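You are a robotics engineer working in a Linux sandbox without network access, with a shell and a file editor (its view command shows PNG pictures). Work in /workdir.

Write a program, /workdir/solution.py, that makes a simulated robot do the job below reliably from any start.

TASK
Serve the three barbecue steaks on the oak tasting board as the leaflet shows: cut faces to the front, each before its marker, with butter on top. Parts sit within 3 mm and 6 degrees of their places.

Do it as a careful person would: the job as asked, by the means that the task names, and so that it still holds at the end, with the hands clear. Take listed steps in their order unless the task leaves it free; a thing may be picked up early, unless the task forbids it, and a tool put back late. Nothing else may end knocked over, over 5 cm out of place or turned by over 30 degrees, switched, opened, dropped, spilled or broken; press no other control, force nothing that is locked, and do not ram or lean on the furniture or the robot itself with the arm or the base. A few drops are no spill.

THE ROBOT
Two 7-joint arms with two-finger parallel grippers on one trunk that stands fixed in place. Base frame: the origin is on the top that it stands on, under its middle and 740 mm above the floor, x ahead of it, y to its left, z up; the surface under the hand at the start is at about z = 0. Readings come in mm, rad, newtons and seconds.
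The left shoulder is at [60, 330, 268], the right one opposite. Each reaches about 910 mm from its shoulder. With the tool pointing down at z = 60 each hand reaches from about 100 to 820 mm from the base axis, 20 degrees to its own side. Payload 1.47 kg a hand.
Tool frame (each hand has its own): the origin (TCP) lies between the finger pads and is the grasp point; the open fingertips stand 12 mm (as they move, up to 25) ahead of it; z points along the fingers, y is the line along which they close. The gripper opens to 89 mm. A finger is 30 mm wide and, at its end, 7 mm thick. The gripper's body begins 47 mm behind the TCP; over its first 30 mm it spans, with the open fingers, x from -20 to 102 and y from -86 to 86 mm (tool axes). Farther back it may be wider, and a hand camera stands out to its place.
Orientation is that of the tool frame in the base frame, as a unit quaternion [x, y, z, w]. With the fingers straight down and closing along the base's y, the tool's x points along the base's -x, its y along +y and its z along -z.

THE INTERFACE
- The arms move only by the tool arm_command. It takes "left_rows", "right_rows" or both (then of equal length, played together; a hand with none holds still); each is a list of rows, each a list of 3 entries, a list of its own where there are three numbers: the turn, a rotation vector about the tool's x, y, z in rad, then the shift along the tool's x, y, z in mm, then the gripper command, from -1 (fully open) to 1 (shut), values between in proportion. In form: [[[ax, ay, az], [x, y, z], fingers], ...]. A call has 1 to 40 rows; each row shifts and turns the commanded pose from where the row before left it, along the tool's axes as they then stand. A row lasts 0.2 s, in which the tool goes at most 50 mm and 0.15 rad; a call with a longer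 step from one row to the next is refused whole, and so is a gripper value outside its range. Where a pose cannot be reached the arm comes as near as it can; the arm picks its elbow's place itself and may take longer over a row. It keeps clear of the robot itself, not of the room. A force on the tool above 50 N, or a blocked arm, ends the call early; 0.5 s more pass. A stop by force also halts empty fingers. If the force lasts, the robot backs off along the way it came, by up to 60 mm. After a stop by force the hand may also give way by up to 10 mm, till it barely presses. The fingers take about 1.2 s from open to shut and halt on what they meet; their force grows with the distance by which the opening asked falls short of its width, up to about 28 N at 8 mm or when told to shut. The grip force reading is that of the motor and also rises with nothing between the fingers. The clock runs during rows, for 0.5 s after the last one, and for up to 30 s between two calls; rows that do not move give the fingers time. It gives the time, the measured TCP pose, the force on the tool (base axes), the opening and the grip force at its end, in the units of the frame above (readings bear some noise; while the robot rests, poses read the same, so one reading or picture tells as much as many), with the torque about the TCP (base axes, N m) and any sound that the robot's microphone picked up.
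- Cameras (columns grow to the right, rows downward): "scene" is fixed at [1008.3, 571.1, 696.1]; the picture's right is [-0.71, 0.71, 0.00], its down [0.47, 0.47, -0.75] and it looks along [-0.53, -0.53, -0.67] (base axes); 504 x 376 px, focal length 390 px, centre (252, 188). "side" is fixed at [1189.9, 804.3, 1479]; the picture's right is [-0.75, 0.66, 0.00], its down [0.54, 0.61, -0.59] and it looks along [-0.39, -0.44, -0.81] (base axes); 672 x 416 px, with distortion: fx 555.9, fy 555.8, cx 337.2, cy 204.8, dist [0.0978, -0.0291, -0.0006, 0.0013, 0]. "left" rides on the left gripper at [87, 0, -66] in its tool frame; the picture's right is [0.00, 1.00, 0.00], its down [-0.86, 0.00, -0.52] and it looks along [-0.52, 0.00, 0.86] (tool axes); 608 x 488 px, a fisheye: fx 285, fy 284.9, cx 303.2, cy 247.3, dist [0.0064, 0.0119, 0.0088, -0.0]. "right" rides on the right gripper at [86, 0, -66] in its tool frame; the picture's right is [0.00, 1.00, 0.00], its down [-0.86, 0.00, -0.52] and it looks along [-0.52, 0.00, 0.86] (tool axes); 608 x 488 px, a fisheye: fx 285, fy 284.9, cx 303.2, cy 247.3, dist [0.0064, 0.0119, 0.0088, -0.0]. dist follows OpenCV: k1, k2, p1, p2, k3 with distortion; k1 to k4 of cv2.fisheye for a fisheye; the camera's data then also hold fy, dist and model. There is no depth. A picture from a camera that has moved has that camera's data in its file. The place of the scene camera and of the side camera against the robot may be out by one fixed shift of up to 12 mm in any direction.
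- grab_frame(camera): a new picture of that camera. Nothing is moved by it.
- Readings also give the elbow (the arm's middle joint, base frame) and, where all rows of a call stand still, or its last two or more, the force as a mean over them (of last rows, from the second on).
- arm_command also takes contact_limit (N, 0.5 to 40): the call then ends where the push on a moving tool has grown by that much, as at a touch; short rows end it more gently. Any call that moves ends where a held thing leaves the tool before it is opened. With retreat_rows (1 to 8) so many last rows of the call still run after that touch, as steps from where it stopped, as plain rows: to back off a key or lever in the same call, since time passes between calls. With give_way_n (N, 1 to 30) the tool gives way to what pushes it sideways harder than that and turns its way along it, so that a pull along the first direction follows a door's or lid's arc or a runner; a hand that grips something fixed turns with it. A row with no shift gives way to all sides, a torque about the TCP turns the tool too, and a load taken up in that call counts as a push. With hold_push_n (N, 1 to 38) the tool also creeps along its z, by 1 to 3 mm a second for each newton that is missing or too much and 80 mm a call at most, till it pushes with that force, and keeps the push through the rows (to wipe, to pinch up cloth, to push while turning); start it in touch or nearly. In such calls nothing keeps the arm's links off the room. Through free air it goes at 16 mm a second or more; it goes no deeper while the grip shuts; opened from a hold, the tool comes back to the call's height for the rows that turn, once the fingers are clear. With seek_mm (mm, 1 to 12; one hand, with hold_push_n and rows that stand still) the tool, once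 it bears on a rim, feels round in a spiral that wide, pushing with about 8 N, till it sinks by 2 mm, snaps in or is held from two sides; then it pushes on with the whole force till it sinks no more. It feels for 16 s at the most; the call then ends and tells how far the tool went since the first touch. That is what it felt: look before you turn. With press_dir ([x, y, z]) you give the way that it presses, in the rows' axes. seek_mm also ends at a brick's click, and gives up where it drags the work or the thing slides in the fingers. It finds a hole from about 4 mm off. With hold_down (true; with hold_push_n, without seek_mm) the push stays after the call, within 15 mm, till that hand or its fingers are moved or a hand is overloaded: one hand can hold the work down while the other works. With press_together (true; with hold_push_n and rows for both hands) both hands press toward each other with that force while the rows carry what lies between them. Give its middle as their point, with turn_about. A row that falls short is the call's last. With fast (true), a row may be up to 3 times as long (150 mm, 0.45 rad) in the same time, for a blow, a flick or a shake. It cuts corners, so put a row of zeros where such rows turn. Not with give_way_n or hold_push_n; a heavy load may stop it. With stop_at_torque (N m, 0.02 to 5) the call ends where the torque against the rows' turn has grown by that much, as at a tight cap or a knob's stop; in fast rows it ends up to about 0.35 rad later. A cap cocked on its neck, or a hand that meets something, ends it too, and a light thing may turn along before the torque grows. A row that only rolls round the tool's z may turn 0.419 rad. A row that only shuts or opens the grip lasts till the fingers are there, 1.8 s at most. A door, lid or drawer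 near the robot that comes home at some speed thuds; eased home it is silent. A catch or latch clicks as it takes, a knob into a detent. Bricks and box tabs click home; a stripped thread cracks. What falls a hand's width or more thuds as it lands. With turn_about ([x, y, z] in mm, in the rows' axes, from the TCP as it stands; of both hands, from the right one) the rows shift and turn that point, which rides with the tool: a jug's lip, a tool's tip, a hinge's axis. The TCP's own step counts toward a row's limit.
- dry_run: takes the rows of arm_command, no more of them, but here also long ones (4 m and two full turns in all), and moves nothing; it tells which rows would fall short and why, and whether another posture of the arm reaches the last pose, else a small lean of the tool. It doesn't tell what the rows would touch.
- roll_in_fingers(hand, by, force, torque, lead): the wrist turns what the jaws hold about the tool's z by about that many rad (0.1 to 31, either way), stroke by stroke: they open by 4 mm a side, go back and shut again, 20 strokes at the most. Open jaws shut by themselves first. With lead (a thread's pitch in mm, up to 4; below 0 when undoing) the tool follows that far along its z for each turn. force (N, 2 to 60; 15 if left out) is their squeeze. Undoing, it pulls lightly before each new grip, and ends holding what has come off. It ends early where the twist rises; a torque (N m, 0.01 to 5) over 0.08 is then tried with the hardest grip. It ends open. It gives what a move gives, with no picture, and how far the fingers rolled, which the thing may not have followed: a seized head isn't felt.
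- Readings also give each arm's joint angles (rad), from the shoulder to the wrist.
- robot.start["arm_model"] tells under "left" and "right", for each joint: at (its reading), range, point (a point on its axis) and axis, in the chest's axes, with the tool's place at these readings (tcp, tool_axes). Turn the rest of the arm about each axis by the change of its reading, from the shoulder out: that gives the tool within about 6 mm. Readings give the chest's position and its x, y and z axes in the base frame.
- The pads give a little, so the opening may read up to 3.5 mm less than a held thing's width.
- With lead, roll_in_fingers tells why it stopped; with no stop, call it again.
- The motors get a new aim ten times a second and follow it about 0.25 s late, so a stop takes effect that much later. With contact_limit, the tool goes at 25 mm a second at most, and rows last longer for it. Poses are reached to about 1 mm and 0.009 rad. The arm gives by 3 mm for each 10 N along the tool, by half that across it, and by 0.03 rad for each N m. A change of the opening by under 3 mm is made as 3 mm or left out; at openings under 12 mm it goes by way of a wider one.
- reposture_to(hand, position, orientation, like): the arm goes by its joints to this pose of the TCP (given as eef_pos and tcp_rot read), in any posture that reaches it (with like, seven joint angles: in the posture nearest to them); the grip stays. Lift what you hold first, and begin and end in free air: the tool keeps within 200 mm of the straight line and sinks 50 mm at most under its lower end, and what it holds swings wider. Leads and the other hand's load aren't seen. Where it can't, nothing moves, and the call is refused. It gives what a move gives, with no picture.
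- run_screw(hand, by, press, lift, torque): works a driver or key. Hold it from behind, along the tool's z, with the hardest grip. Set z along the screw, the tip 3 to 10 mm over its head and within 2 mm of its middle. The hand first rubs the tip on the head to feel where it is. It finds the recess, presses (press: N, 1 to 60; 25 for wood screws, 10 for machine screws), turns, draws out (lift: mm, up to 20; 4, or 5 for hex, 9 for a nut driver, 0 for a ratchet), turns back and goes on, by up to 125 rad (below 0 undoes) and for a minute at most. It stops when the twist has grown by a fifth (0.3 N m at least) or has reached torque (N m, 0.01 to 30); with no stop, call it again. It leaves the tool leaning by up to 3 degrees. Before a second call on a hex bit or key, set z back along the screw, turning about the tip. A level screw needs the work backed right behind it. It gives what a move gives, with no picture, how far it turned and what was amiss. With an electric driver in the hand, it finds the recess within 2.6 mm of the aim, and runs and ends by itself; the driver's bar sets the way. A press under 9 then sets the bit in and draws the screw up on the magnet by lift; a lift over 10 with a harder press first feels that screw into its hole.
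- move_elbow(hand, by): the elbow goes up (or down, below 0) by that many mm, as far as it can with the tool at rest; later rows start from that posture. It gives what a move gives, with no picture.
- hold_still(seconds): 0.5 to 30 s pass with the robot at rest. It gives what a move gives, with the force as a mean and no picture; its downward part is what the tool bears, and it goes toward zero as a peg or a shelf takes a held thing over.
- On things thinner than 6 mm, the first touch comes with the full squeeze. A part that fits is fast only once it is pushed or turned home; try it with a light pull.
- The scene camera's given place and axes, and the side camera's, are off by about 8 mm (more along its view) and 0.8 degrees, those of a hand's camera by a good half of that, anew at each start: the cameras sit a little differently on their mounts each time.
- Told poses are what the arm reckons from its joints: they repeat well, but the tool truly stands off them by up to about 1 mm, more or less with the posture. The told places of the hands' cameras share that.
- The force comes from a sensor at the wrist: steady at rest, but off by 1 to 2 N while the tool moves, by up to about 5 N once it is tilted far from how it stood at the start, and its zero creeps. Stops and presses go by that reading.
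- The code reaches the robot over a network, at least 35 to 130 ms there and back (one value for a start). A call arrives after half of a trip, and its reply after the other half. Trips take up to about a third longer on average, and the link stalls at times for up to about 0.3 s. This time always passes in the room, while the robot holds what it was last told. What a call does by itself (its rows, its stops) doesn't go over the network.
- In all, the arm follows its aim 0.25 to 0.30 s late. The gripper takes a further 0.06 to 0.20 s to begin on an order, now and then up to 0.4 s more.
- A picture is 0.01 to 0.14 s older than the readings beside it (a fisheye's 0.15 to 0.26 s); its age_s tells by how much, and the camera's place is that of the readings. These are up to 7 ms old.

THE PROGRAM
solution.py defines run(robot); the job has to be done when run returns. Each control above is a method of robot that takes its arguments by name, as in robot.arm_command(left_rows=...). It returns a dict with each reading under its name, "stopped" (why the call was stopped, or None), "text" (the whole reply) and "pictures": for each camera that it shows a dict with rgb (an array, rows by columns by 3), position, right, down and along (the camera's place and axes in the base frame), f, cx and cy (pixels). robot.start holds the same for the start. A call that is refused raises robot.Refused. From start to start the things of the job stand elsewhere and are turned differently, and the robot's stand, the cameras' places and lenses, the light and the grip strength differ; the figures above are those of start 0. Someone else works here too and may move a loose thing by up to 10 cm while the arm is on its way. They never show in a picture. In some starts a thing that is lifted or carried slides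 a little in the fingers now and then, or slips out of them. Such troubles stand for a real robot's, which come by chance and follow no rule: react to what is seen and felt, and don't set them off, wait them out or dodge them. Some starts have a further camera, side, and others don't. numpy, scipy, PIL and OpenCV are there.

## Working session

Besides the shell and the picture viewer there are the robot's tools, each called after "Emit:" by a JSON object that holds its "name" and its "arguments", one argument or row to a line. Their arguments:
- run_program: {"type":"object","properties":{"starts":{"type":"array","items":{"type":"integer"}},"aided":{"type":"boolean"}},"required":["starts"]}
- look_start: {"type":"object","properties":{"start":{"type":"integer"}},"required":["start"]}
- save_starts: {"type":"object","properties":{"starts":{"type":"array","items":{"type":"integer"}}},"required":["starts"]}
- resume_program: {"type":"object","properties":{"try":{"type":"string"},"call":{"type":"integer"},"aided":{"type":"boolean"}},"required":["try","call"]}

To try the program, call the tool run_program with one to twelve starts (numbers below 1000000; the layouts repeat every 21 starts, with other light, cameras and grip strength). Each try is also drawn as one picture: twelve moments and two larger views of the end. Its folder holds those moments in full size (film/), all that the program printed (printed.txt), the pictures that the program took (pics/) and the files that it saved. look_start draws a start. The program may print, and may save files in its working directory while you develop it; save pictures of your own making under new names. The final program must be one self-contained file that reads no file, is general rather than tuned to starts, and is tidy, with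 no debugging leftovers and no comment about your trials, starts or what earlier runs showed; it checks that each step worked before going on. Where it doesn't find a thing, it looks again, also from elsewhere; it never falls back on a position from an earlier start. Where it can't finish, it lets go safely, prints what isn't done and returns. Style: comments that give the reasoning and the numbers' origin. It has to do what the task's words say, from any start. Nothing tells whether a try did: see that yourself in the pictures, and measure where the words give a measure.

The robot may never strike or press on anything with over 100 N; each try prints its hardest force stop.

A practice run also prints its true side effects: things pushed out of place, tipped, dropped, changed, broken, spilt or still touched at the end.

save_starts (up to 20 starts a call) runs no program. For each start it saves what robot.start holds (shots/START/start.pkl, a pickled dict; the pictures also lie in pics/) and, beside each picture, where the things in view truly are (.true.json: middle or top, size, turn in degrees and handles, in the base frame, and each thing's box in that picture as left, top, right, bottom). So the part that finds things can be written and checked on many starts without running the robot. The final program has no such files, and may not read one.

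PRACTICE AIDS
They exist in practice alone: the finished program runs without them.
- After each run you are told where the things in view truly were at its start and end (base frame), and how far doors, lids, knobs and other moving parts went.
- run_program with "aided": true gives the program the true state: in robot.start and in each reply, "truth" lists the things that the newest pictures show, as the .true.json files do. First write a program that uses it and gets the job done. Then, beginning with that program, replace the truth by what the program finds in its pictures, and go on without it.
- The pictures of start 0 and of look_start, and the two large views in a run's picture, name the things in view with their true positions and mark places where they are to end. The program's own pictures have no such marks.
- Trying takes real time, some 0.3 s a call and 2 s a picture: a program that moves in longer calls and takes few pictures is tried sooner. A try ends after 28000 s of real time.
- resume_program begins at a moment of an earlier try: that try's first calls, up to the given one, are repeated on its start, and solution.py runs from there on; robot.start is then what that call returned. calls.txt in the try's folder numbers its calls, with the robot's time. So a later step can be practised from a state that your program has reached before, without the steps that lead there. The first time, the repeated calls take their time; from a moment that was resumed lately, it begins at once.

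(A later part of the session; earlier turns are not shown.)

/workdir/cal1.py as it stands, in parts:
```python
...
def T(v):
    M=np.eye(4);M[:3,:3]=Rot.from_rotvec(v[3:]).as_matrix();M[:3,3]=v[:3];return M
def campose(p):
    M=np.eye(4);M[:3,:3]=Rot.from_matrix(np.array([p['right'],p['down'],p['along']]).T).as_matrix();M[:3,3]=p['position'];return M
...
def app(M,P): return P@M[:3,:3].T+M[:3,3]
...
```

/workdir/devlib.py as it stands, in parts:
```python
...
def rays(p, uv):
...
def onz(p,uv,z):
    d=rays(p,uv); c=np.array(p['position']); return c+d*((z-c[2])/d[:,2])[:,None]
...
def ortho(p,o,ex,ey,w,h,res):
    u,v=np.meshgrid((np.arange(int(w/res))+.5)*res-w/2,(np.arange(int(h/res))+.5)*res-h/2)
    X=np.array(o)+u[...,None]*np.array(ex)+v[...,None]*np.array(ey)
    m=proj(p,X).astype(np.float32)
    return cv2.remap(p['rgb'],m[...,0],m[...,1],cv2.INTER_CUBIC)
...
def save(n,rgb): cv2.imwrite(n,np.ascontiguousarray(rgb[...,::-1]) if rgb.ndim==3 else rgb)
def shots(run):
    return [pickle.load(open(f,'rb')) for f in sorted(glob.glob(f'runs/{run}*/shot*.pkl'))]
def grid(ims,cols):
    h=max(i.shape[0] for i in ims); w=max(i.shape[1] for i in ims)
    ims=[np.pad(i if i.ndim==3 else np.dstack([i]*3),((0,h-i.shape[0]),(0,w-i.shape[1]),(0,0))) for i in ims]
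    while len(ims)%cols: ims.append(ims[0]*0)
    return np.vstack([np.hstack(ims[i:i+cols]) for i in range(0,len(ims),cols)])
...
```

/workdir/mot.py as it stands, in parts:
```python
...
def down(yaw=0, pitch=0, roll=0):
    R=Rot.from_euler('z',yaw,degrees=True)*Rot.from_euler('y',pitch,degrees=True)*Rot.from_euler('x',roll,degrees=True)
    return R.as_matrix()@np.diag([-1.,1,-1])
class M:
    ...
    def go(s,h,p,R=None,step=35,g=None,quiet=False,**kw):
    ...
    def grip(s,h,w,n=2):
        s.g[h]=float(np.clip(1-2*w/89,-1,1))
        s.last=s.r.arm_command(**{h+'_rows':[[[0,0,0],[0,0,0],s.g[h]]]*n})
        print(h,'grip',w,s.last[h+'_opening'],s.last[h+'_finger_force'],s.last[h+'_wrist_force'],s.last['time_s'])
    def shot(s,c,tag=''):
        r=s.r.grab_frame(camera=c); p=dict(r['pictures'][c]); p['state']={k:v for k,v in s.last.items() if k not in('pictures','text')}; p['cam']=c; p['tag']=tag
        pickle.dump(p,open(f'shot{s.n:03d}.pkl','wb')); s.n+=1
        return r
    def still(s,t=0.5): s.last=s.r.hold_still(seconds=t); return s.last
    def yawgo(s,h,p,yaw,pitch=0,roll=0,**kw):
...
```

```bash
cd /workdir; cat > cal2.py <<'EOF'
from cal1 import *
S=shots('005');ids,x=pickle.load(open('v/cal1.pkl','rb'))
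def tcp(p):
    M=np.eye(4);h=p['cam'];M[:3,:3]=Rot.from_quat(p['state'][h+'_tcp_rot']).as_matrix();M[:3,3]=p['state'][h+'_eef_pos'];return M
def log(M): return np.r_[M[:3,3],Rot.from_matrix(M[:3,:3]).as_rotvec()]
C0=np.eye(4);C0[:3,:3]=Rot.from_matrix(np.array([[0,1,0],[-.8556,0,-.5176],[-.5176,0,.8556]]).T).as_matrix();C0[:3,3]=[86.6,0,-66]
O=T([495,10,22,0,0,0])
for h in('right','left'):
  J=[j for j,i in enumerate(ids) if S[i]['cam']==h]
  true=[campose(S[ids[j]])@T(x[j]) for j in J]
  for name,told in(('cam',[campose(S[ids[j]]) for j in J]),('tcp',[tcp(S[ids[j]])@C0 for j in J])):
    def f(v):
        R=[]
        for a,b in zip(told,true):
            P=O@T(v[6:])@np.linalg.inv(O)@a@T(v[:6]);E=P@np.linalg.inv(b)
            q=b[:3,3].copy();q[2]=22
            R.append(np.r_[app(E,q)-q,Rot.from_matrix(E[:3,:3]).as_rotvec()*150])
        return np.array(R)
    v=least_squares(lambda v:f(v).ravel(),np.zeros(12)).x
    print(h,name,'mount',v[:3],np.degrees(v[3:6]),'base',v[6:9],np.degrees(v[9:]),'rms',f(v).std(0))
    print(f(v).T)
EOF
python3 cal2.py
```

```text
right cam mount [  3.03 -10.37  16.9 ] [ 0.37  0.23 -0.41] base [-0.24  0.27 17.71] [ 0.07 -0.04 -0.07] rms [0.19 0.18 0.23 0.14 0.33 0.05]
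[[-0.32  0.14  0.27  0.2  -0.21  0.11 -0.11 -0.13  0.07]
 [-0.05 -0.11  0.39  0.13  0.03  0.11 -0.12 -0.17 -0.21]
 [ 0.31 -0.26 -0.33 -0.19  0.11  0.13  0.35 -0.08 -0.04]
 [-0.19  0.09  0.01  0.02  0.14  0.22 -0.21  0.12  0.09]
 [ 0.4  -0.01 -0.37  0.15 -0.43 -0.48  0.47 -0.11 -0.04]
 [-0.03 -0.09  0.11  0.01 -0.01 -0.    0.02  0.04 -0.05]]
right tcp mount [ 2.95 -0.57  0.99] [ 0.44  0.27 -0.49] base [-0.62  0.59 -1.14] [ 0.07 -0.13 -0.22] rms [0.12 0.14 0.2  0.19 0.3  0.15]
[[-0.23  0.11  0.07  0.12 -0.12  0.07 -0.11 -0.03  0.12]
 [-0.22 -0.15  0.09 -0.01  0.03  0.24 -0.09  0.16 -0.05]
 [ 0.38 -0.35 -0.01 -0.13 -0.05 -0.14  0.23  0.01  0.07]
 [-0.28 -0.05 -0.15 -0.04 -0.02  0.31 -0.04  0.27  0.23]
 [ 0.47 -0.05 -0.21  0.16 -0.38 -0.33  0.46 -0.12 -0.15]
 [-0.11 -0.28  0.07  0.1   0.27  0.06  0.02  0.02 -0.15]]
left cam mount [-1.09 -7.93 29.43] [-0.08  0.11 -0.15] base [-0.75 -0.18 28.22] [ 0.14  0.03 -0.44] rms [0.12 0.12 0.26 0.16 0.16 0.1 ]
[[-0.19  0.01 -0.01  0.18  0.09 -0.08]
 [-0.13 -0.03 -0.03 -0.12  0.14  0.17]
 [ 0.28 -0.27 -0.17 -0.31  0.09  0.37]
 [-0.08  0.22 -0.22 -0.14 -0.09  0.14]
 [ 0.12 -0.03  0.03  0.15 -0.34 -0.11]
 [-0.02 -0.14  0.13 -0.11  0.03  0.11]]
left tcp mount [-0.67  2.4  11.08] [-0.05 -0.05  0.1 ] base [-0.75  0.57  7.3 ] [ 0.16 -0.07 -0.18] rms [0.15 0.18 0.24 0.15 0.17 0.07]
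[[-0.11 -0.16  0.03  0.2   0.2  -0.16]
 [-0.23 -0.09  0.07 -0.19  0.21  0.23]
 [ 0.1  -0.18 -0.08 -0.36  0.14  0.39]
 [-0.08  0.21 -0.18 -0.21  0.01  0.14]
 [ 0.16  0.16 -0.09  0.18 -0.27 -0.12]
 [-0.09 -0.1   0.1  -0.02  0.07  0.03]]
```

```bash
cd /workdir; cat >> cal2.py <<'EOF'
out={}
for h in('right','left'):
    J=[j for j,i in enumerate(ids) if S[i]['cam']==h]
    true=[campose(S[ids[j]])@T(x[j]) for j in J]; told=[tcp(S[ids[j]])@C0 for j in J]
    def g(v): return np.r_[f(v).ravel(),v[8]]
    v=least_squares(g,np.zeros(12)).x; out[h]=(O@T(v[6:])@np.linalg.inv(O),C0@T(v[:6])); print(out[h][1][:3,3])
pickle.dump(out,open('v/mount0.pkl','wb'))
EOF
python3 cal2.py | tail -2
cat >> devlib.py <<'EOF'
def tcp(p,h=None):
    M=np.eye(4);h=h or p['cam'];M[:3,:3]=Rot.from_quat(p['state'][h+'_tcp_rot']).as_matrix();M[:3,3]=p['state'][h+'_eef_pos'];return M
def cal0(S):
    m=pickle.load(open('v/mount0.pkl','rb'))
    for p in S:
        if p['cam'] in m:
            M=m[p['cam']][0]@tcp(p)@m[p['cam']][1];p['position']=M[:3,3];p['right'],p['down'],p['along']=M[:3,:3].T
    return S
def tri(ps,uvs):
    A=np.zeros((3,3));b=np.zeros(3)
    for p,uv in zip(ps,uvs):
        d=rays(p,uv)[0];P=np.eye(3)-np.outer(d,d);A+=P;b+=P@p['position']
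    return np.linalg.solve(A,b)
def ruled(im,w,h,res,step=10,x0=0,y0=0):
    im=im.copy()
    for x in range(-1000,1000,step):
        u=int(round((x-x0+w/2)/res-.5)); cv2.line(im,(u,0),(u,24 if x%(5*step)==0 else 10),(0,0,255))
    for y in range(-1000,1000,step):
        v=int(round((y-y0+h/2)/res-.5)); cv2.line(im,(0,v),(24 if y%(5*step)==0 else 10,v),(0,0,255))
    return im
EOF
python3 -c "
from devlib import *
np.set_printoptions(precision=1,suppress=True)
S=cal0(shots('005'))
print('cap',tri([S[27],S[30],S[28]],[(1566-1216,806-488),(1528-1216,1312-976),(563,1281-976)]))
print('mill',tri([S[27],S[29]],[(1239-1216,702-488),(931-608,1241-976)]))
print('brush',tri([S[28],S[29]],[(333,1256-976),(828-608,1277-976)]))
print('bottle foot',onz(S[27],[(1527-1216,645-488),(1583-1216,653-488)],0))
print('stand',onz(S[28],[(297,1078-976),(344,1078-976)],9),onz(S[29],[(835-608,1181-976),(871-608,1181-976)],9))
print('tray',onz(S[24],[(1313-1216,107),(1765-1216,117)],9),onz(S[29],[(898-608,983-976),(900-608,1227-976)],9))
print('tray2',onz(S[12],[(1062-608,1121-976),(739-608,1228-976)],9),onz(S[10],[(1756-1216,673-488),(1310-1216,665-488)],9))
"
```

```text
[ 86.57   2.95 -63.72]
[ 78.81  -0.67 -65.07]
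cap [346.  173.3 132.2]
mill [357.  387.4 112.7]
brush [424.5 399.5 136.5]
bottle foot [[353.6 200.9   0. ]
 [363.2 151.9   0. ]]
stand [[440.3 417.    9. ]
 [441.  384.4   9. ]] [[447.1 386.7   9. ]
 [410.1 387.9   9. ]]
tray [[679.5 199.5   9. ]
 [382.2 201.2   9. ]] [[379.8 202.2   9. ]
 [382.7 442.1   9. ]]
tray2 [[ 379.2 -201.8    9. ]
 [ 376.1 -432.5    9. ]] [[ 677.7 -200.3    9. ]
 [ 381.5 -198.4    9. ]]
```

```bash
cd /workdir; cat > e3.py <<'EOF'
def run(robot):
    m=M(robot)
    log=open('log.txt','w'); sys.stdout=log
    def show(h,o,p,yaw,z,w0,ws,name,zc):
        sg=1 if h=='left' else -1
        m.grip(h,w0); m.yawgo(h,[p[0],p[1],230],yaw); m.go(h,[p[0],p[1],z+30]); m.still(); m.shot(h,name+'_pre'); m.go(h,[p[0],p[1],z],step=10,contact_limit=8)
        for w in ws: m.grip(h,w); m.still(); print('   ',name,w,m.last[h+'_opening'],m.last[h+'_finger_force'],m.last[h+'_wrist_force'])
        m.go(h,[p[0],p[1],z+40],step=8); m.still(1); print('   weight',name,m.last[h+'_wrist_force'],m.last[h+'_moment'],m.last[h+'_opening']); m.shot(h,name+'_held')
        m.go(h,[p[0],p[1],300])
        m.yawgo(h,[500,sg*130,300],sg*90)
        m.go(o,[500,-sg*10,300-zc+86],down(sg*90,-88)); m.still(); m.shot(o,name+'_a')
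        m.yawgo(h,[500,sg*130,300],sg*180); m.still(); m.shot(o,name+'_b')
        m.go(o,[500,-sg*120,330],down(sg*90,-60))
        m.yawgo(h,[p[0],p[1],300],yaw); m.go(h,[p[0],p[1],z+25]); m.go(h,[p[0],p[1],z-2],step=2,contact_limit=3); m.grip(h,w0); m.go(h,[p[0],p[1],230])
    m.yawgo('right',[500,-330,300],-20)
    m.yawgo('left',[480,200,330],270); m.go('left',[500,120,330],down(270,-60))
    show('right','left',(512,-240),0,34.5,70,[61,58,55,50],'dish',15)
    show('right','left',(625,-240),0,45.5,60,[47,44,41,36],'dip',20)
    show('right','left',(415,-240),-90,76,25,[0],'marker',35)
    m.go('left',[480,250,330],down(270))
    m.yawgo('right',[480,-200,330],90); m.go('right',[500,-120,330],down(90,-60))
    show('left','right',(550,320),180,46.5,60,[47,44,41,38],'steak',25)
    show('left','right',(483,254),180,35.5,40,[27,24,21],'butter',20)
    show('left','right',(346,173.5),191,137,45,[18],'bottle',70)
    show('left','right',(357,387.4),90,108,60,[30],'mill',55)
    show('left','right',(425,400),180,132,45,[10],'brush',65)
    log.close(); sys.stdout=sys.__stdout__
EOF
cat mot.py e3.py > solution.py
```

```text
(no output)
```

Emit:
{"name": "run_program", "arguments": {
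  "starts": [0]
}}

```text
start 0: the program ran to its end; ended at 370 s after 235 calls; force stops 0; side effects: none; picture: runs/006_start0/film.png
truly, at the start (base frame, mm): oak tasting board middle [495.0, 10.0, 11.0], turned 88.0 degrees; cast iron dish middle [565.0, -464.0, 15.0], turned 27.0 degrees; rare steak middle [550.0, 320.0, 24.0], turned 90.0 degrees; herb butter round middle [661.0, 227.0, 16.0], turned 126.0 degrees; rare marker middle [415.0, -240.0, 43.0], turned 90.0 degrees; barbecue sauce dip middle [610.0, -346.0, 25.0], turned -172.0 degrees; cast iron dish middle [512.0, -320.0, 18.0], turned 90.0 degrees; medium steak middle [550.0, 400.0, 24.0], turned 90.0 degrees; herb butter round middle [483.0, 254.0, 16.0], turned 158.0 degrees; medium marker middle [415.0, -400.0, 43.0], turned 90.0 degrees; chili flakes dip middle [625.0, -240.0, 25.0], turned 90.0 degrees; cast iron dish middle [512.0, -240.0, 18.0], turned 90.0 degrees; well done steak middle [550.0, 240.0, 24.0], turned 90.0 degrees; herb butter round middle [690.0, 384.0, 11.0], turned -109.0 degrees; well done marker middle [415.0, -320.0, 43.0], turned 90.0 degrees; horseradish dip middle [658.0, -419.0, 25.0], turned 63.0 degrees
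truly, at the end (base frame, mm): oak tasting board middle [495.0, 10.0, 11.0], turned 88.0 degrees; cast iron dish middle [565.0, -464.0, 15.0], turned 27.0 degrees; rare steak middle [550.0, 320.0, 24.0], turned 90.0 degrees; herb butter round middle [661.0, 227.0, 16.0], turned 126.0 degrees; rare marker middle [415.0, -239.0, 43.0], turned 90.0 degrees; barbecue sauce dip middle [610.0, -346.0, 25.0], turned -172.0 degrees; cast iron dish middle [512.0, -320.0, 18.0], turned 90.0 degrees; medium steak middle [550.0, 400.0, 24.0], turned 90.0 degrees; herb butter round middle [482.0, 254.0, 16.0], turned 158.0 degrees; medium marker middle [415.0, -400.0, 43.0], turned 90.0 degrees; chili flakes dip middle [625.0, -240.0, 25.0], turned 90.0 degrees; cast iron dish middle [512.0, -239.0, 18.0], turned 90.0 degrees; well done steak middle [550.0, 240.0, 24.0], turned 90.0 degrees; herb butter round middle [690.0, 384.0, 11.0], turned -109.0 degrees; well done marker middle [415.0, -320.0, 43.0], turned 90.0 degrees; horseradish dip middle [658.0, -419.0, 25.0], turned 63.0 degrees
```

```bash
cd /workdir; grep -E '^    ' runs/006*/log.txt; grep -v None runs/006*/log.txt | grep go | cut -c1-330
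```

```text
    dish 61 60.8 0.2 [0.0, 0.1, 0.1]
    dish 58 58.0 0.6 [-0.3, -0.7, 0.3]
    dish 55 58.0 17.5 [-0.1, 0.0, 0.3]
    dish 50 58.0 27.5 [-0.3, 0.0, 0.3]
    dip 47 46.3 0.2 [0.0, 0.2, 0.0]
    dip 44 43.9 1.0 [-0.1, -0.2, 0.3]
    dip 41 43.9 17.6 [-0.1, -0.1, 0.5]
    dip 36 43.9 27.7 [-0.1, 0.1, 0.4]
    marker 0 3.9 25.4 [-0.1, -0.1, 0.0]
    steak 47 46.8 0.0 [-0.6, 0.2, -0.2]
    steak 44 43.9 0.4 [-0.6, 0.1, -0.1]
    steak 41 42.9 6.4 [-0.6, 0.3, 0.7]
    steak 38 42.1 14.3 [-0.6, 0.2, 0.3]
    butter 27 26.8 0.0 [-0.5, 0.0, -0.2]
    butter 24 23.7 0.1 [-0.6, -0.4, 0.1]
    butter 21 22.9 5.2 [-0.7, 0.1, 0.2]
    bottle 18 26.0 27.7 [-0.9, -0.3, -0.1]
    mill 30 38.0 21.8 [-0.3, 0.3, 0.1]
    brush 10 22.4 28.2 [-0.4, 0.4, 0.4]
right go [ 512.  -240.    32.5] err [0.  0.8 2.2] [-0.    0.11 -0.  ] stopped in row 14 (right hand): the force on the tool changed by as much as was asked; the commanded pose now lies on the row's line, as far along as the tool got [0.311, 0.307, -0.108, 2.281, 0.063, 0.553, -2.993] F [0.0, 0.1, -2.1] t 59.6
right go [ 625.  -240.    43.5] err [0.4 0.  1.8] [0. 0. 0.] stopped in row 14 (right hand): the force on the tool changed by as much as was asked; the commanded pose now lies on the row's line, as far along as the tool got [0.145, 0.574, 0.016, 1.805, -0.012, 0.763, -2.976] F [0.3, 0.1, 0.2] t 109.0
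right go [ 415. -240.   74.] err [0.7 0.5 2.3] [0. 0. 0.] stopped in row 14 (right hand): the force on the tool changed by as much as was asked; the commanded pose now lies on the row's line, as far along as the tool got [0.29, -0.059, -0.04, 2.608, -0.014, 0.592, -1.302] F [-0.2, 0.1, 0.4] t 147.4
left go [483.  254.   33.5] err [-0.5 -0.3  1.8] [ 0.   -0.11 -0.  ] stopped in row 14 (left hand): the force on the tool changed by as much as was asked; the commanded pose now lies on the row's line, as far along as the tool got [0.234, 0.225, -0.054, 2.4, 0.024, 0.515, 0.162] F [-0.7, 0.2, 0.8] t 248.2
left go [346.  173.5 135. ] err [-0.8  0.9  2.5] [0. 0. 0.] stopped in row 14 (left hand): the force on the tool changed by as much as was asked; the commanded pose now lies on the row's line, as far along as the tool got [0.485, -0.365, 0.01, 2.684, 0.016, 0.819, 0.67] F [-0.8, 0.4, -2.3] t 285.9
left go [357.  387.4 106. ] err [1.2 0.8 2.2] [-0.08  0.08 -0.  ] stopped in row 14 (left hand): the force on the tool changed by as much as was asked; the commanded pose now lies on the row's line, as far along as the tool got [0.892, -0.777, -1.124, 2.726, -0.841, 1.011, -1.121] F [-0.4, 0.3, 0.4] t 329.0
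left go [425. 400. 130.] err [0.2 0.1 2.1] [0.11 0.   0.  ] stopped in row 14 (left hand): the force on the tool changed by as much as was asked; the commanded pose now lies on the row's line, as far along as the tool got [0.97, -0.436, -1.143, 2.515, -0.522, 0.883, 0.216] F [-0.4, 0.7, 0.6] t 367.6
```

```bash
cd /workdir; grep -E 'weight' runs/006*/log.txt; cat > v/s.py <<'EOF'
from devlib import *
S=cal0(shots('006'))
ims=[]
for p in S:
    if p['tag'][-2:] in('_a','_b'):
        h='left' if p['cam']=='right' else 'right'; M=tcp(p,h); n=p['tag'][:-2]
        zc,hh=dict(dish=(15,50),dip=(20,50),marker=(35,80),steak=(22,50),butter=(18,30),bottle=(70,150),mill=(52,125),brush=(58,150))[n]
        ex=M[:3,1] if p['tag'][-1]=='a' else M[:3,0]
        if n=='dish' and p['tag'][-1]=='b': w=110
        else: w=90 if n in('steak',) else 70
        res=.16 if hh<100 else .2
        ims.append((n,ruled(ortho(p,M[:3,3]+M[:3,2]*zc,ex,M[:3,2],w,hh,res),w,hh,res,2 if hh<100 else 2,0,zc)))
d=lambda *a:[i for n,i in ims if n in a]
def row(L):
    h=max(i.shape[0] for i in L);return np.hstack([np.pad(i,((0,h-i.shape[0]),(0,6),(0,0))) for i in L])
def col(L):
    w=max(i.shape[1] for i in L);return np.vstack([np.pad(i,((0,6),(0,w-i.shape[1]),(0,0))) for i in L])
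g=lambda i:(255*(i/255.)**.65).astype(np.uint8)
save('v/a.png',g(col([row(d('dish')+d('dip')[:1]),row(d('steak')+d('butter')[:1]),row(d('marker'))])))
save('v/b.png',g(row(d('bottle')+d('mill')[:1]+d('brush')[:1])))
save('v/c.png',grid([p['rgb'][100:420,100:500] for p in S if p['tag'].endswith('held')],4))
EOF
PYTHONPATH=. python3 v/s.py
```

```text
   weight dish [0.0, 0.1, -2.5] [-0.01, -0.01, -0.01] 58.0
   weight dip [-0.1, 0.1, -0.6] [-0.03, -0.03, -0.01] 43.9
   weight marker [-0.1, 0.1, -0.1] [-0.01, -0.03, -0.01] 3.9
   weight steak [-0.8, 0.3, -1.1] [-0.05, -0.1, 0.0] 42.1
   weight butter [-0.5, 0.3, -0.1] [-0.04, -0.07, 0.0] 22.9
   weight bottle [-0.5, 0.0, -2.9] [0.01, -0.07, 0.0] 26.0
   weight mill [-0.7, 0.1, -0.9] [-0.01, -0.09, 0.0] 38.0
   weight brush [-0.7, 0.3, -0.1] [-0.05, -0.1, 0.0] 22.4Traceback (most recent call last):
  File "/workdir/v/s.py", line 1, in <module>
    from devlib import *
  File "/workdir/devlib.py", line 1, in <module>
    import numpy as np, cv2, pickle, json, glob
ModuleNotFoundError: No module named 'cv2'
```

View /workdir/v/a.png

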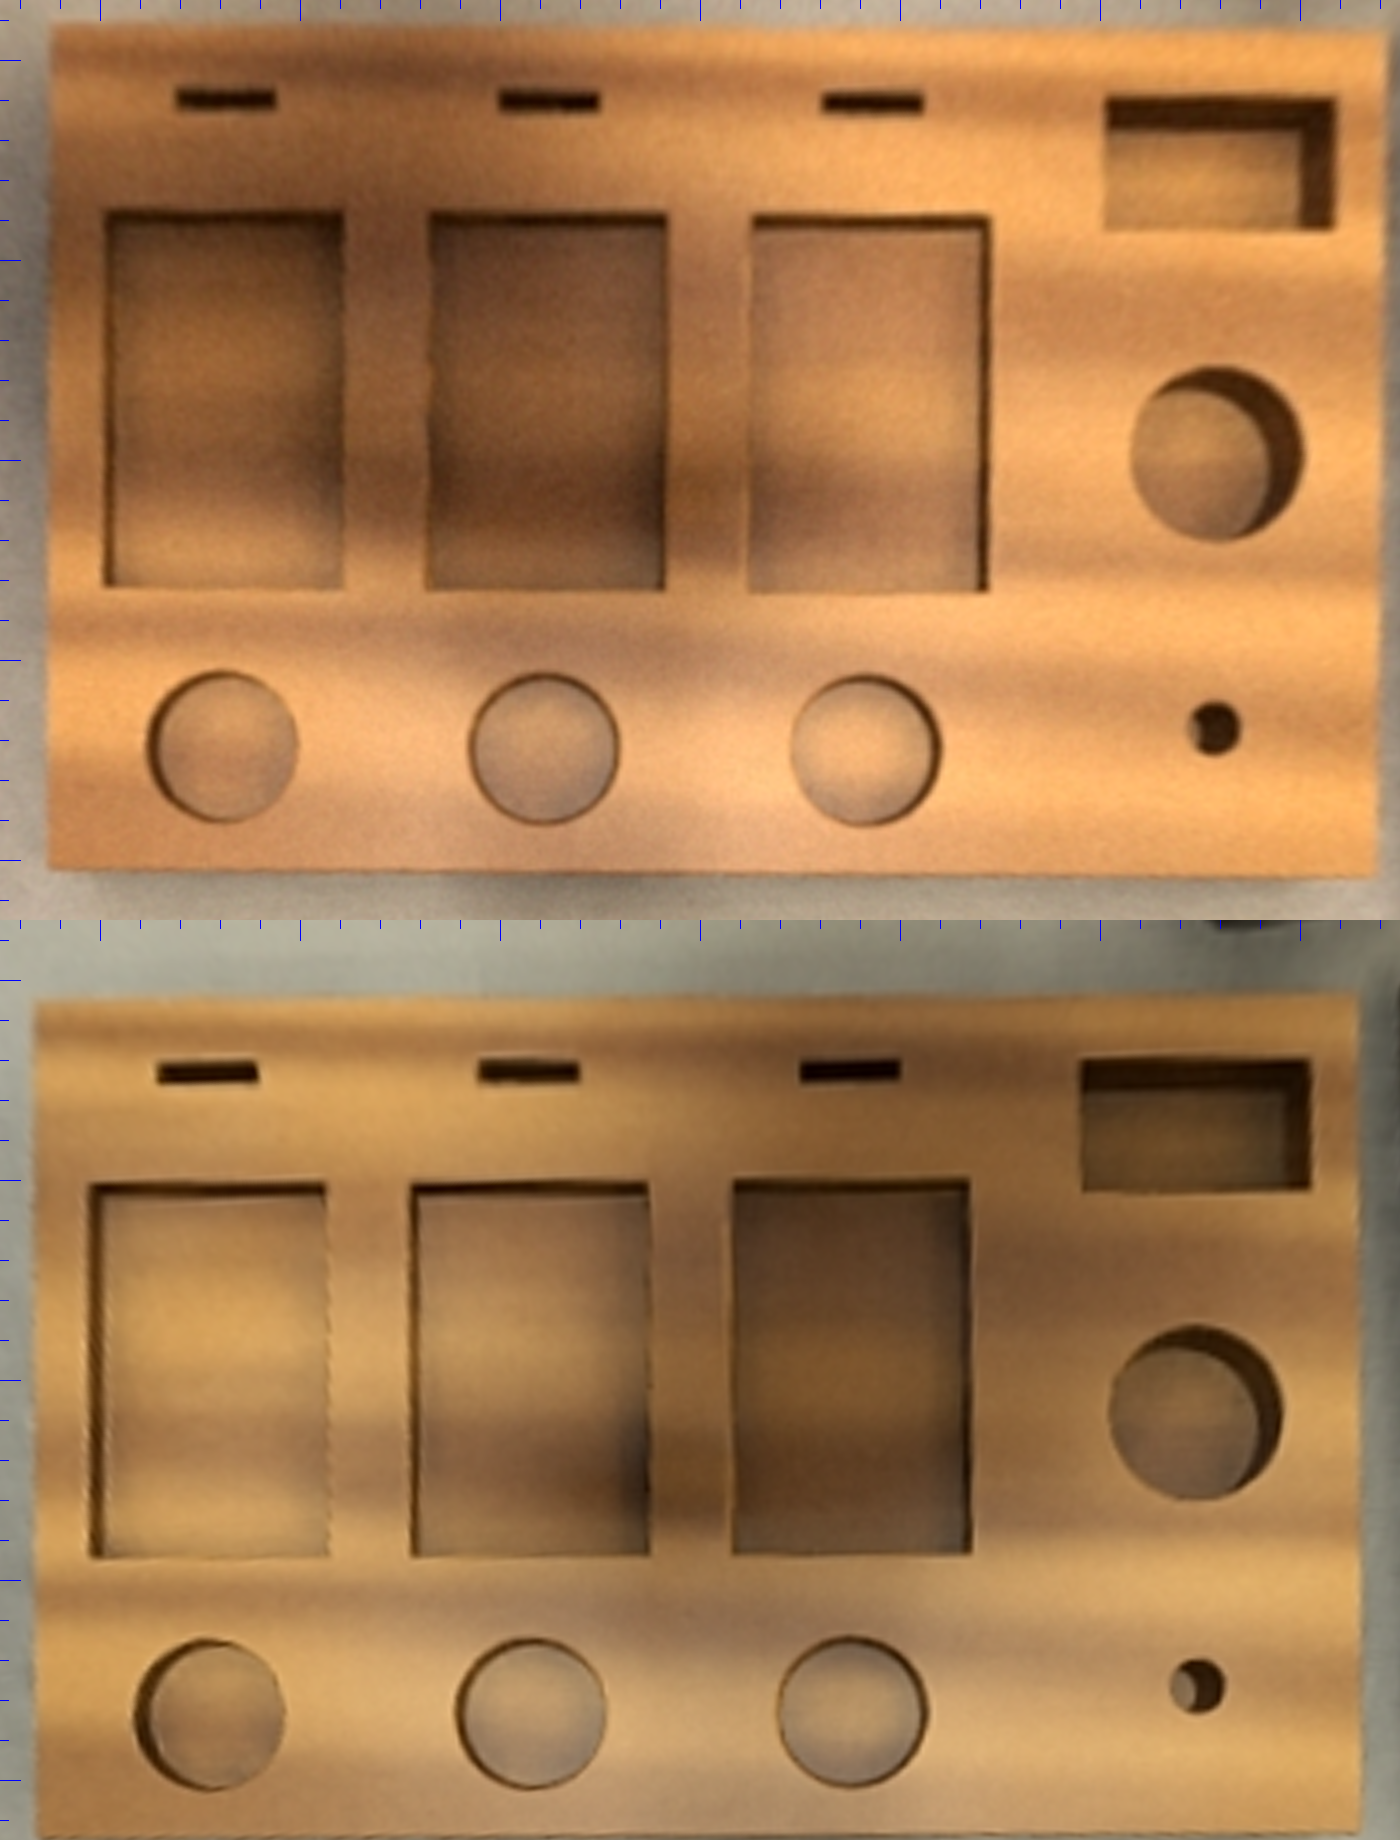

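View /workdir/v/b.png

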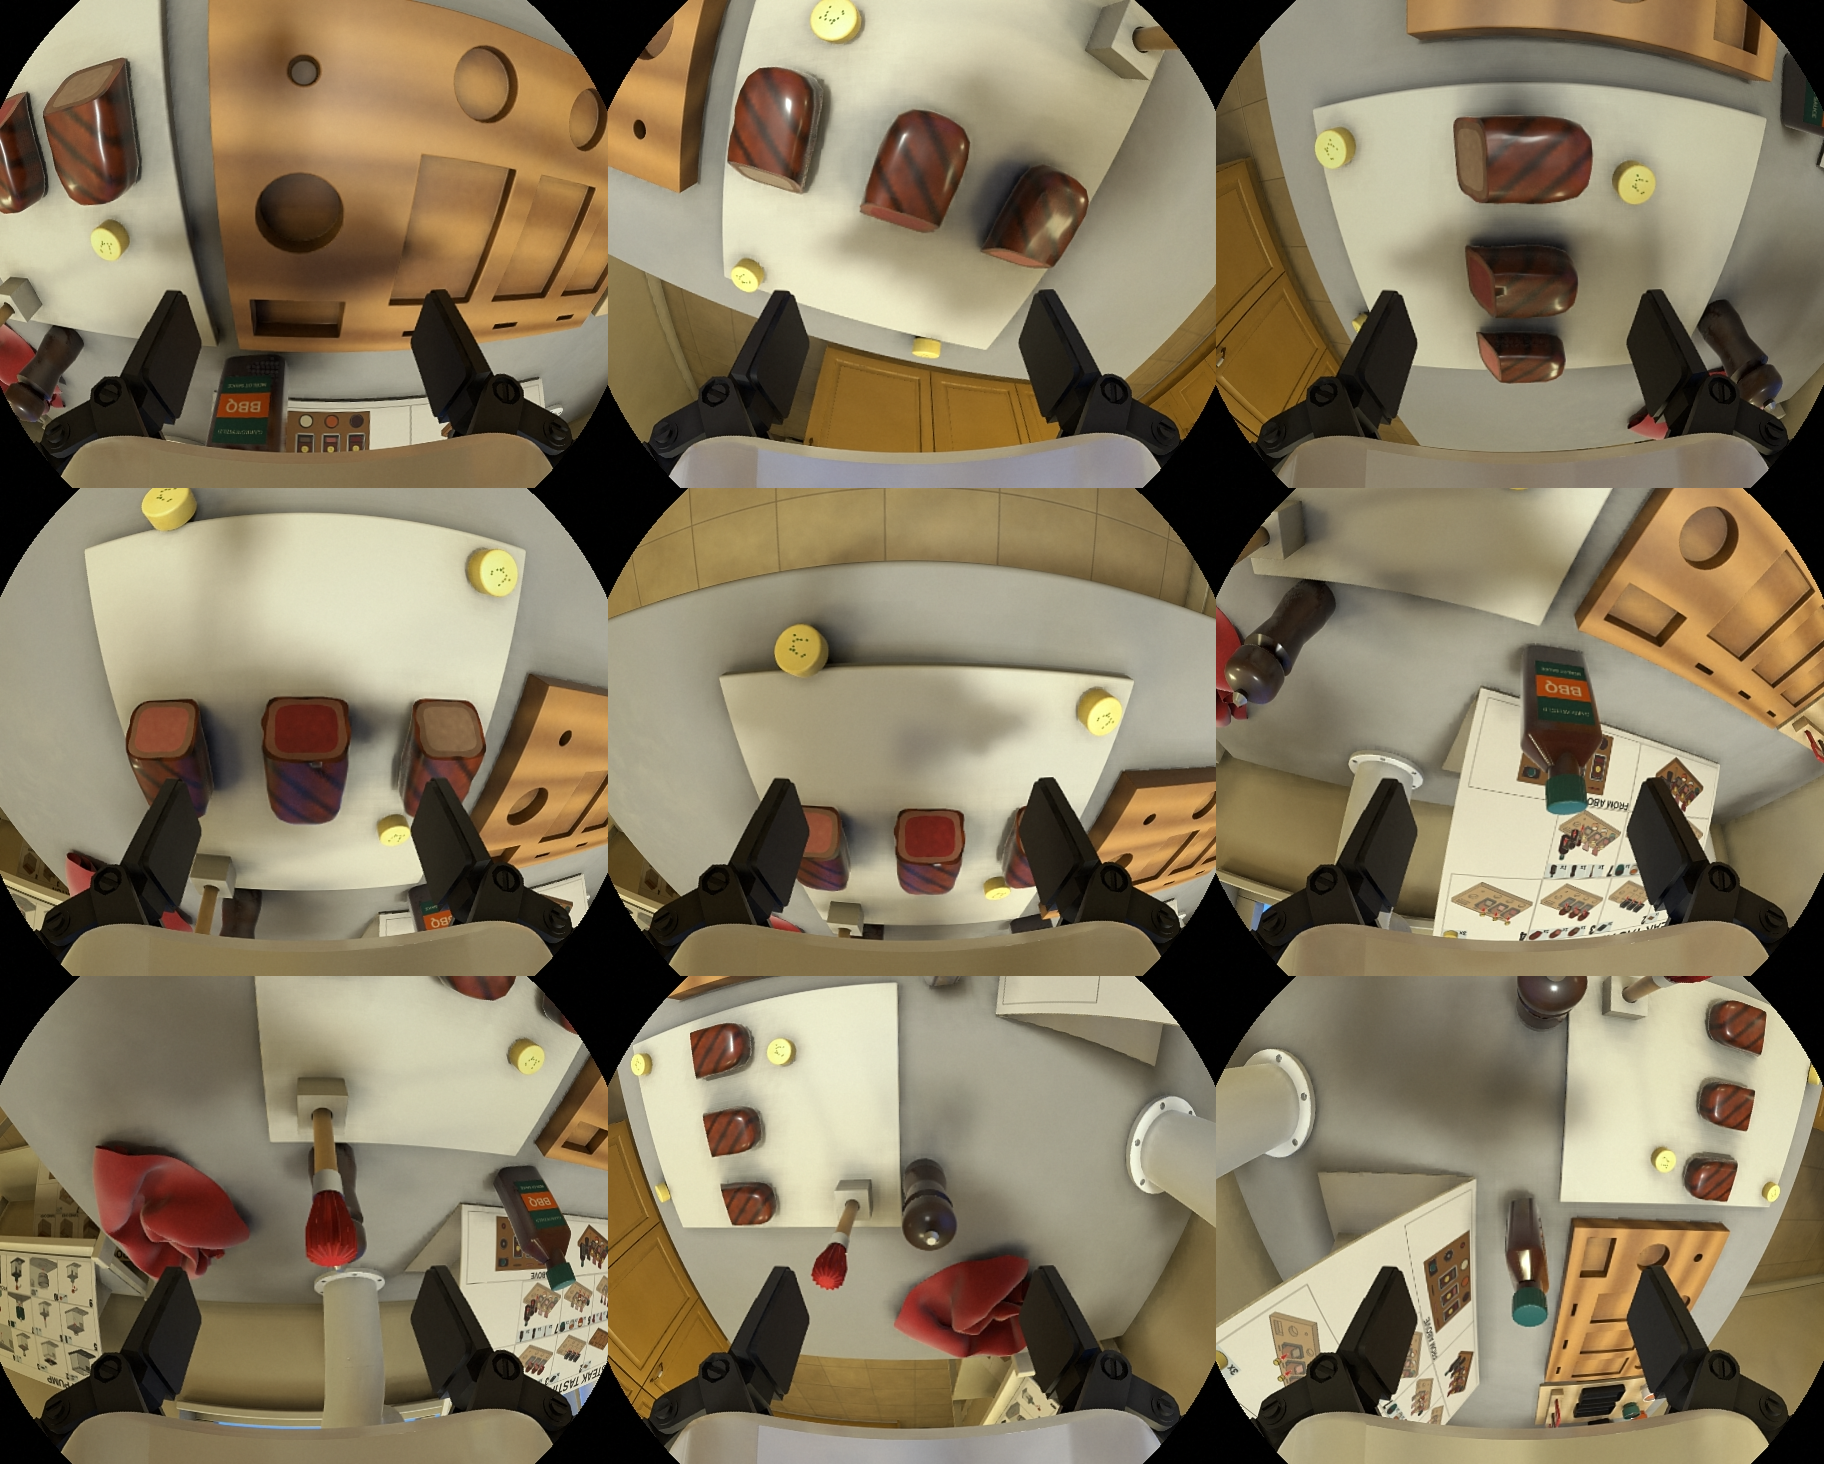

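View /workdir/v/c.png

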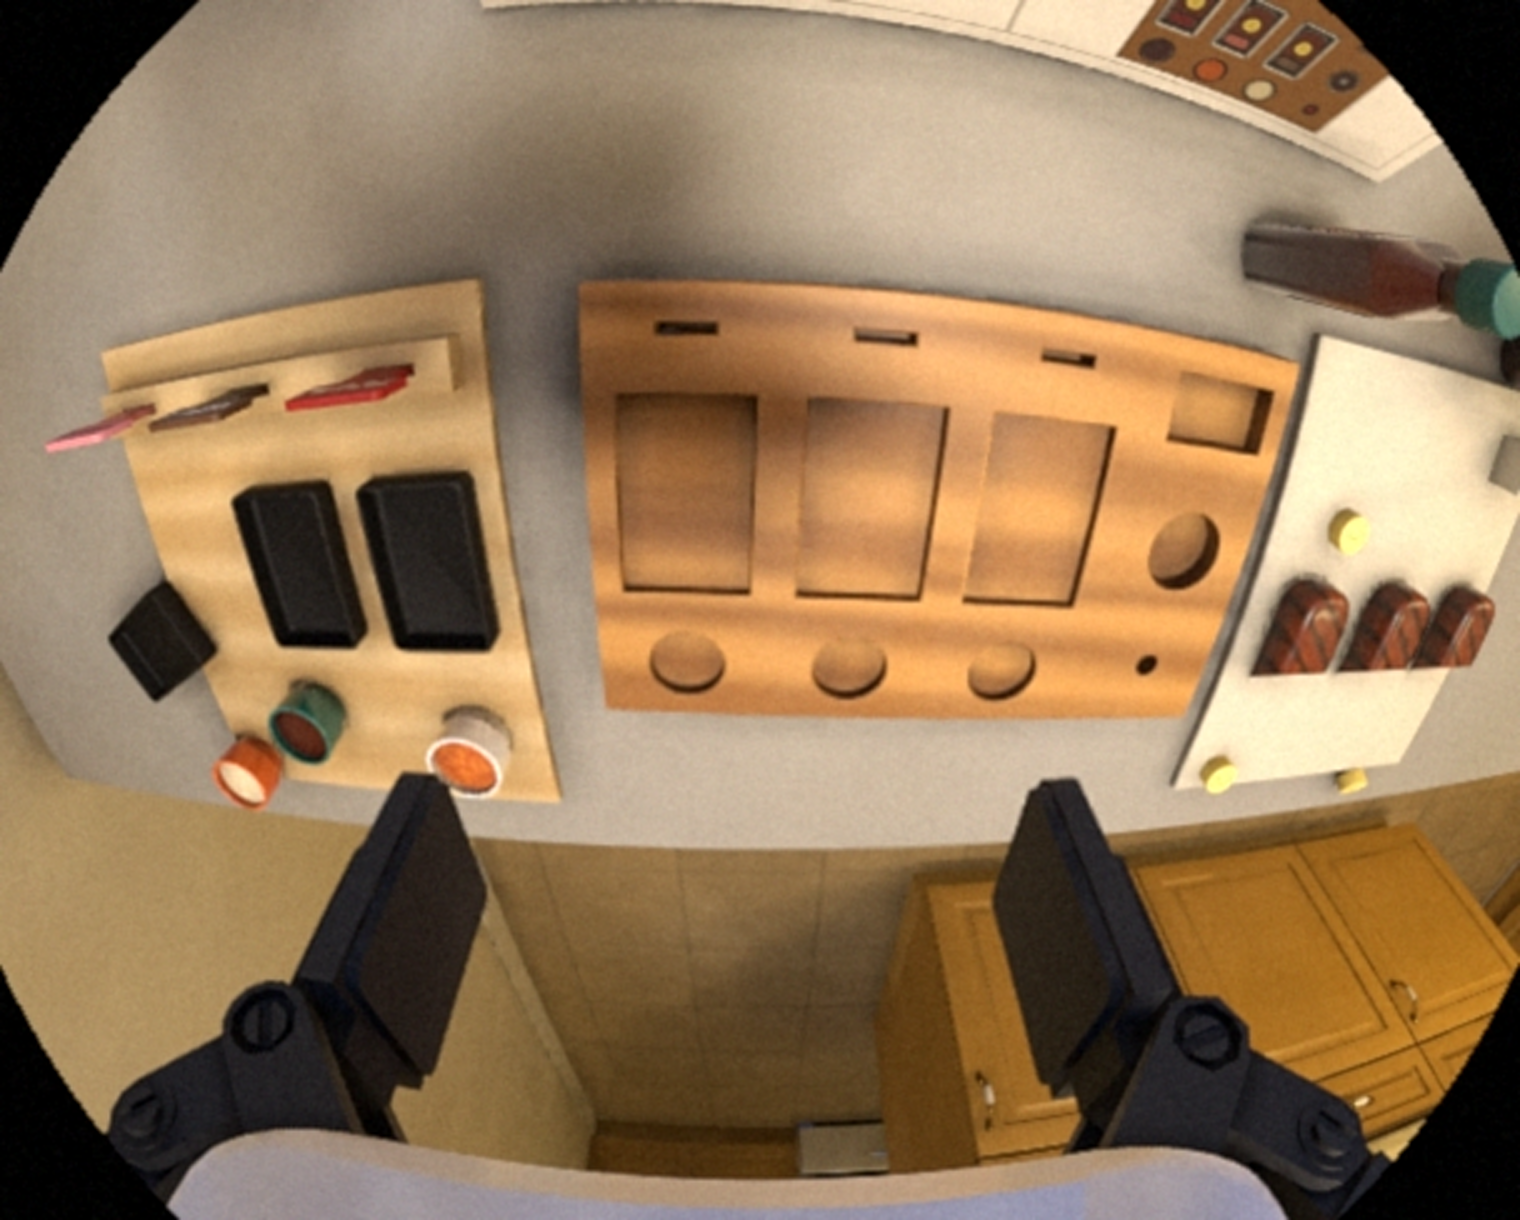

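```bash
cd /workdir; rm -f v/*.png; mv v/s.py s1.py; sed -i 's#v/a.png#v/p1.png#; s#v/b.png#v/p2.png#; s#v/c.png#v/p3.png#' s1.py; python3 s1.py; ls v
```

```text
cal1.pkl
mount0.pkl
p1.png
p2.png
p3.png
truth.txt
```

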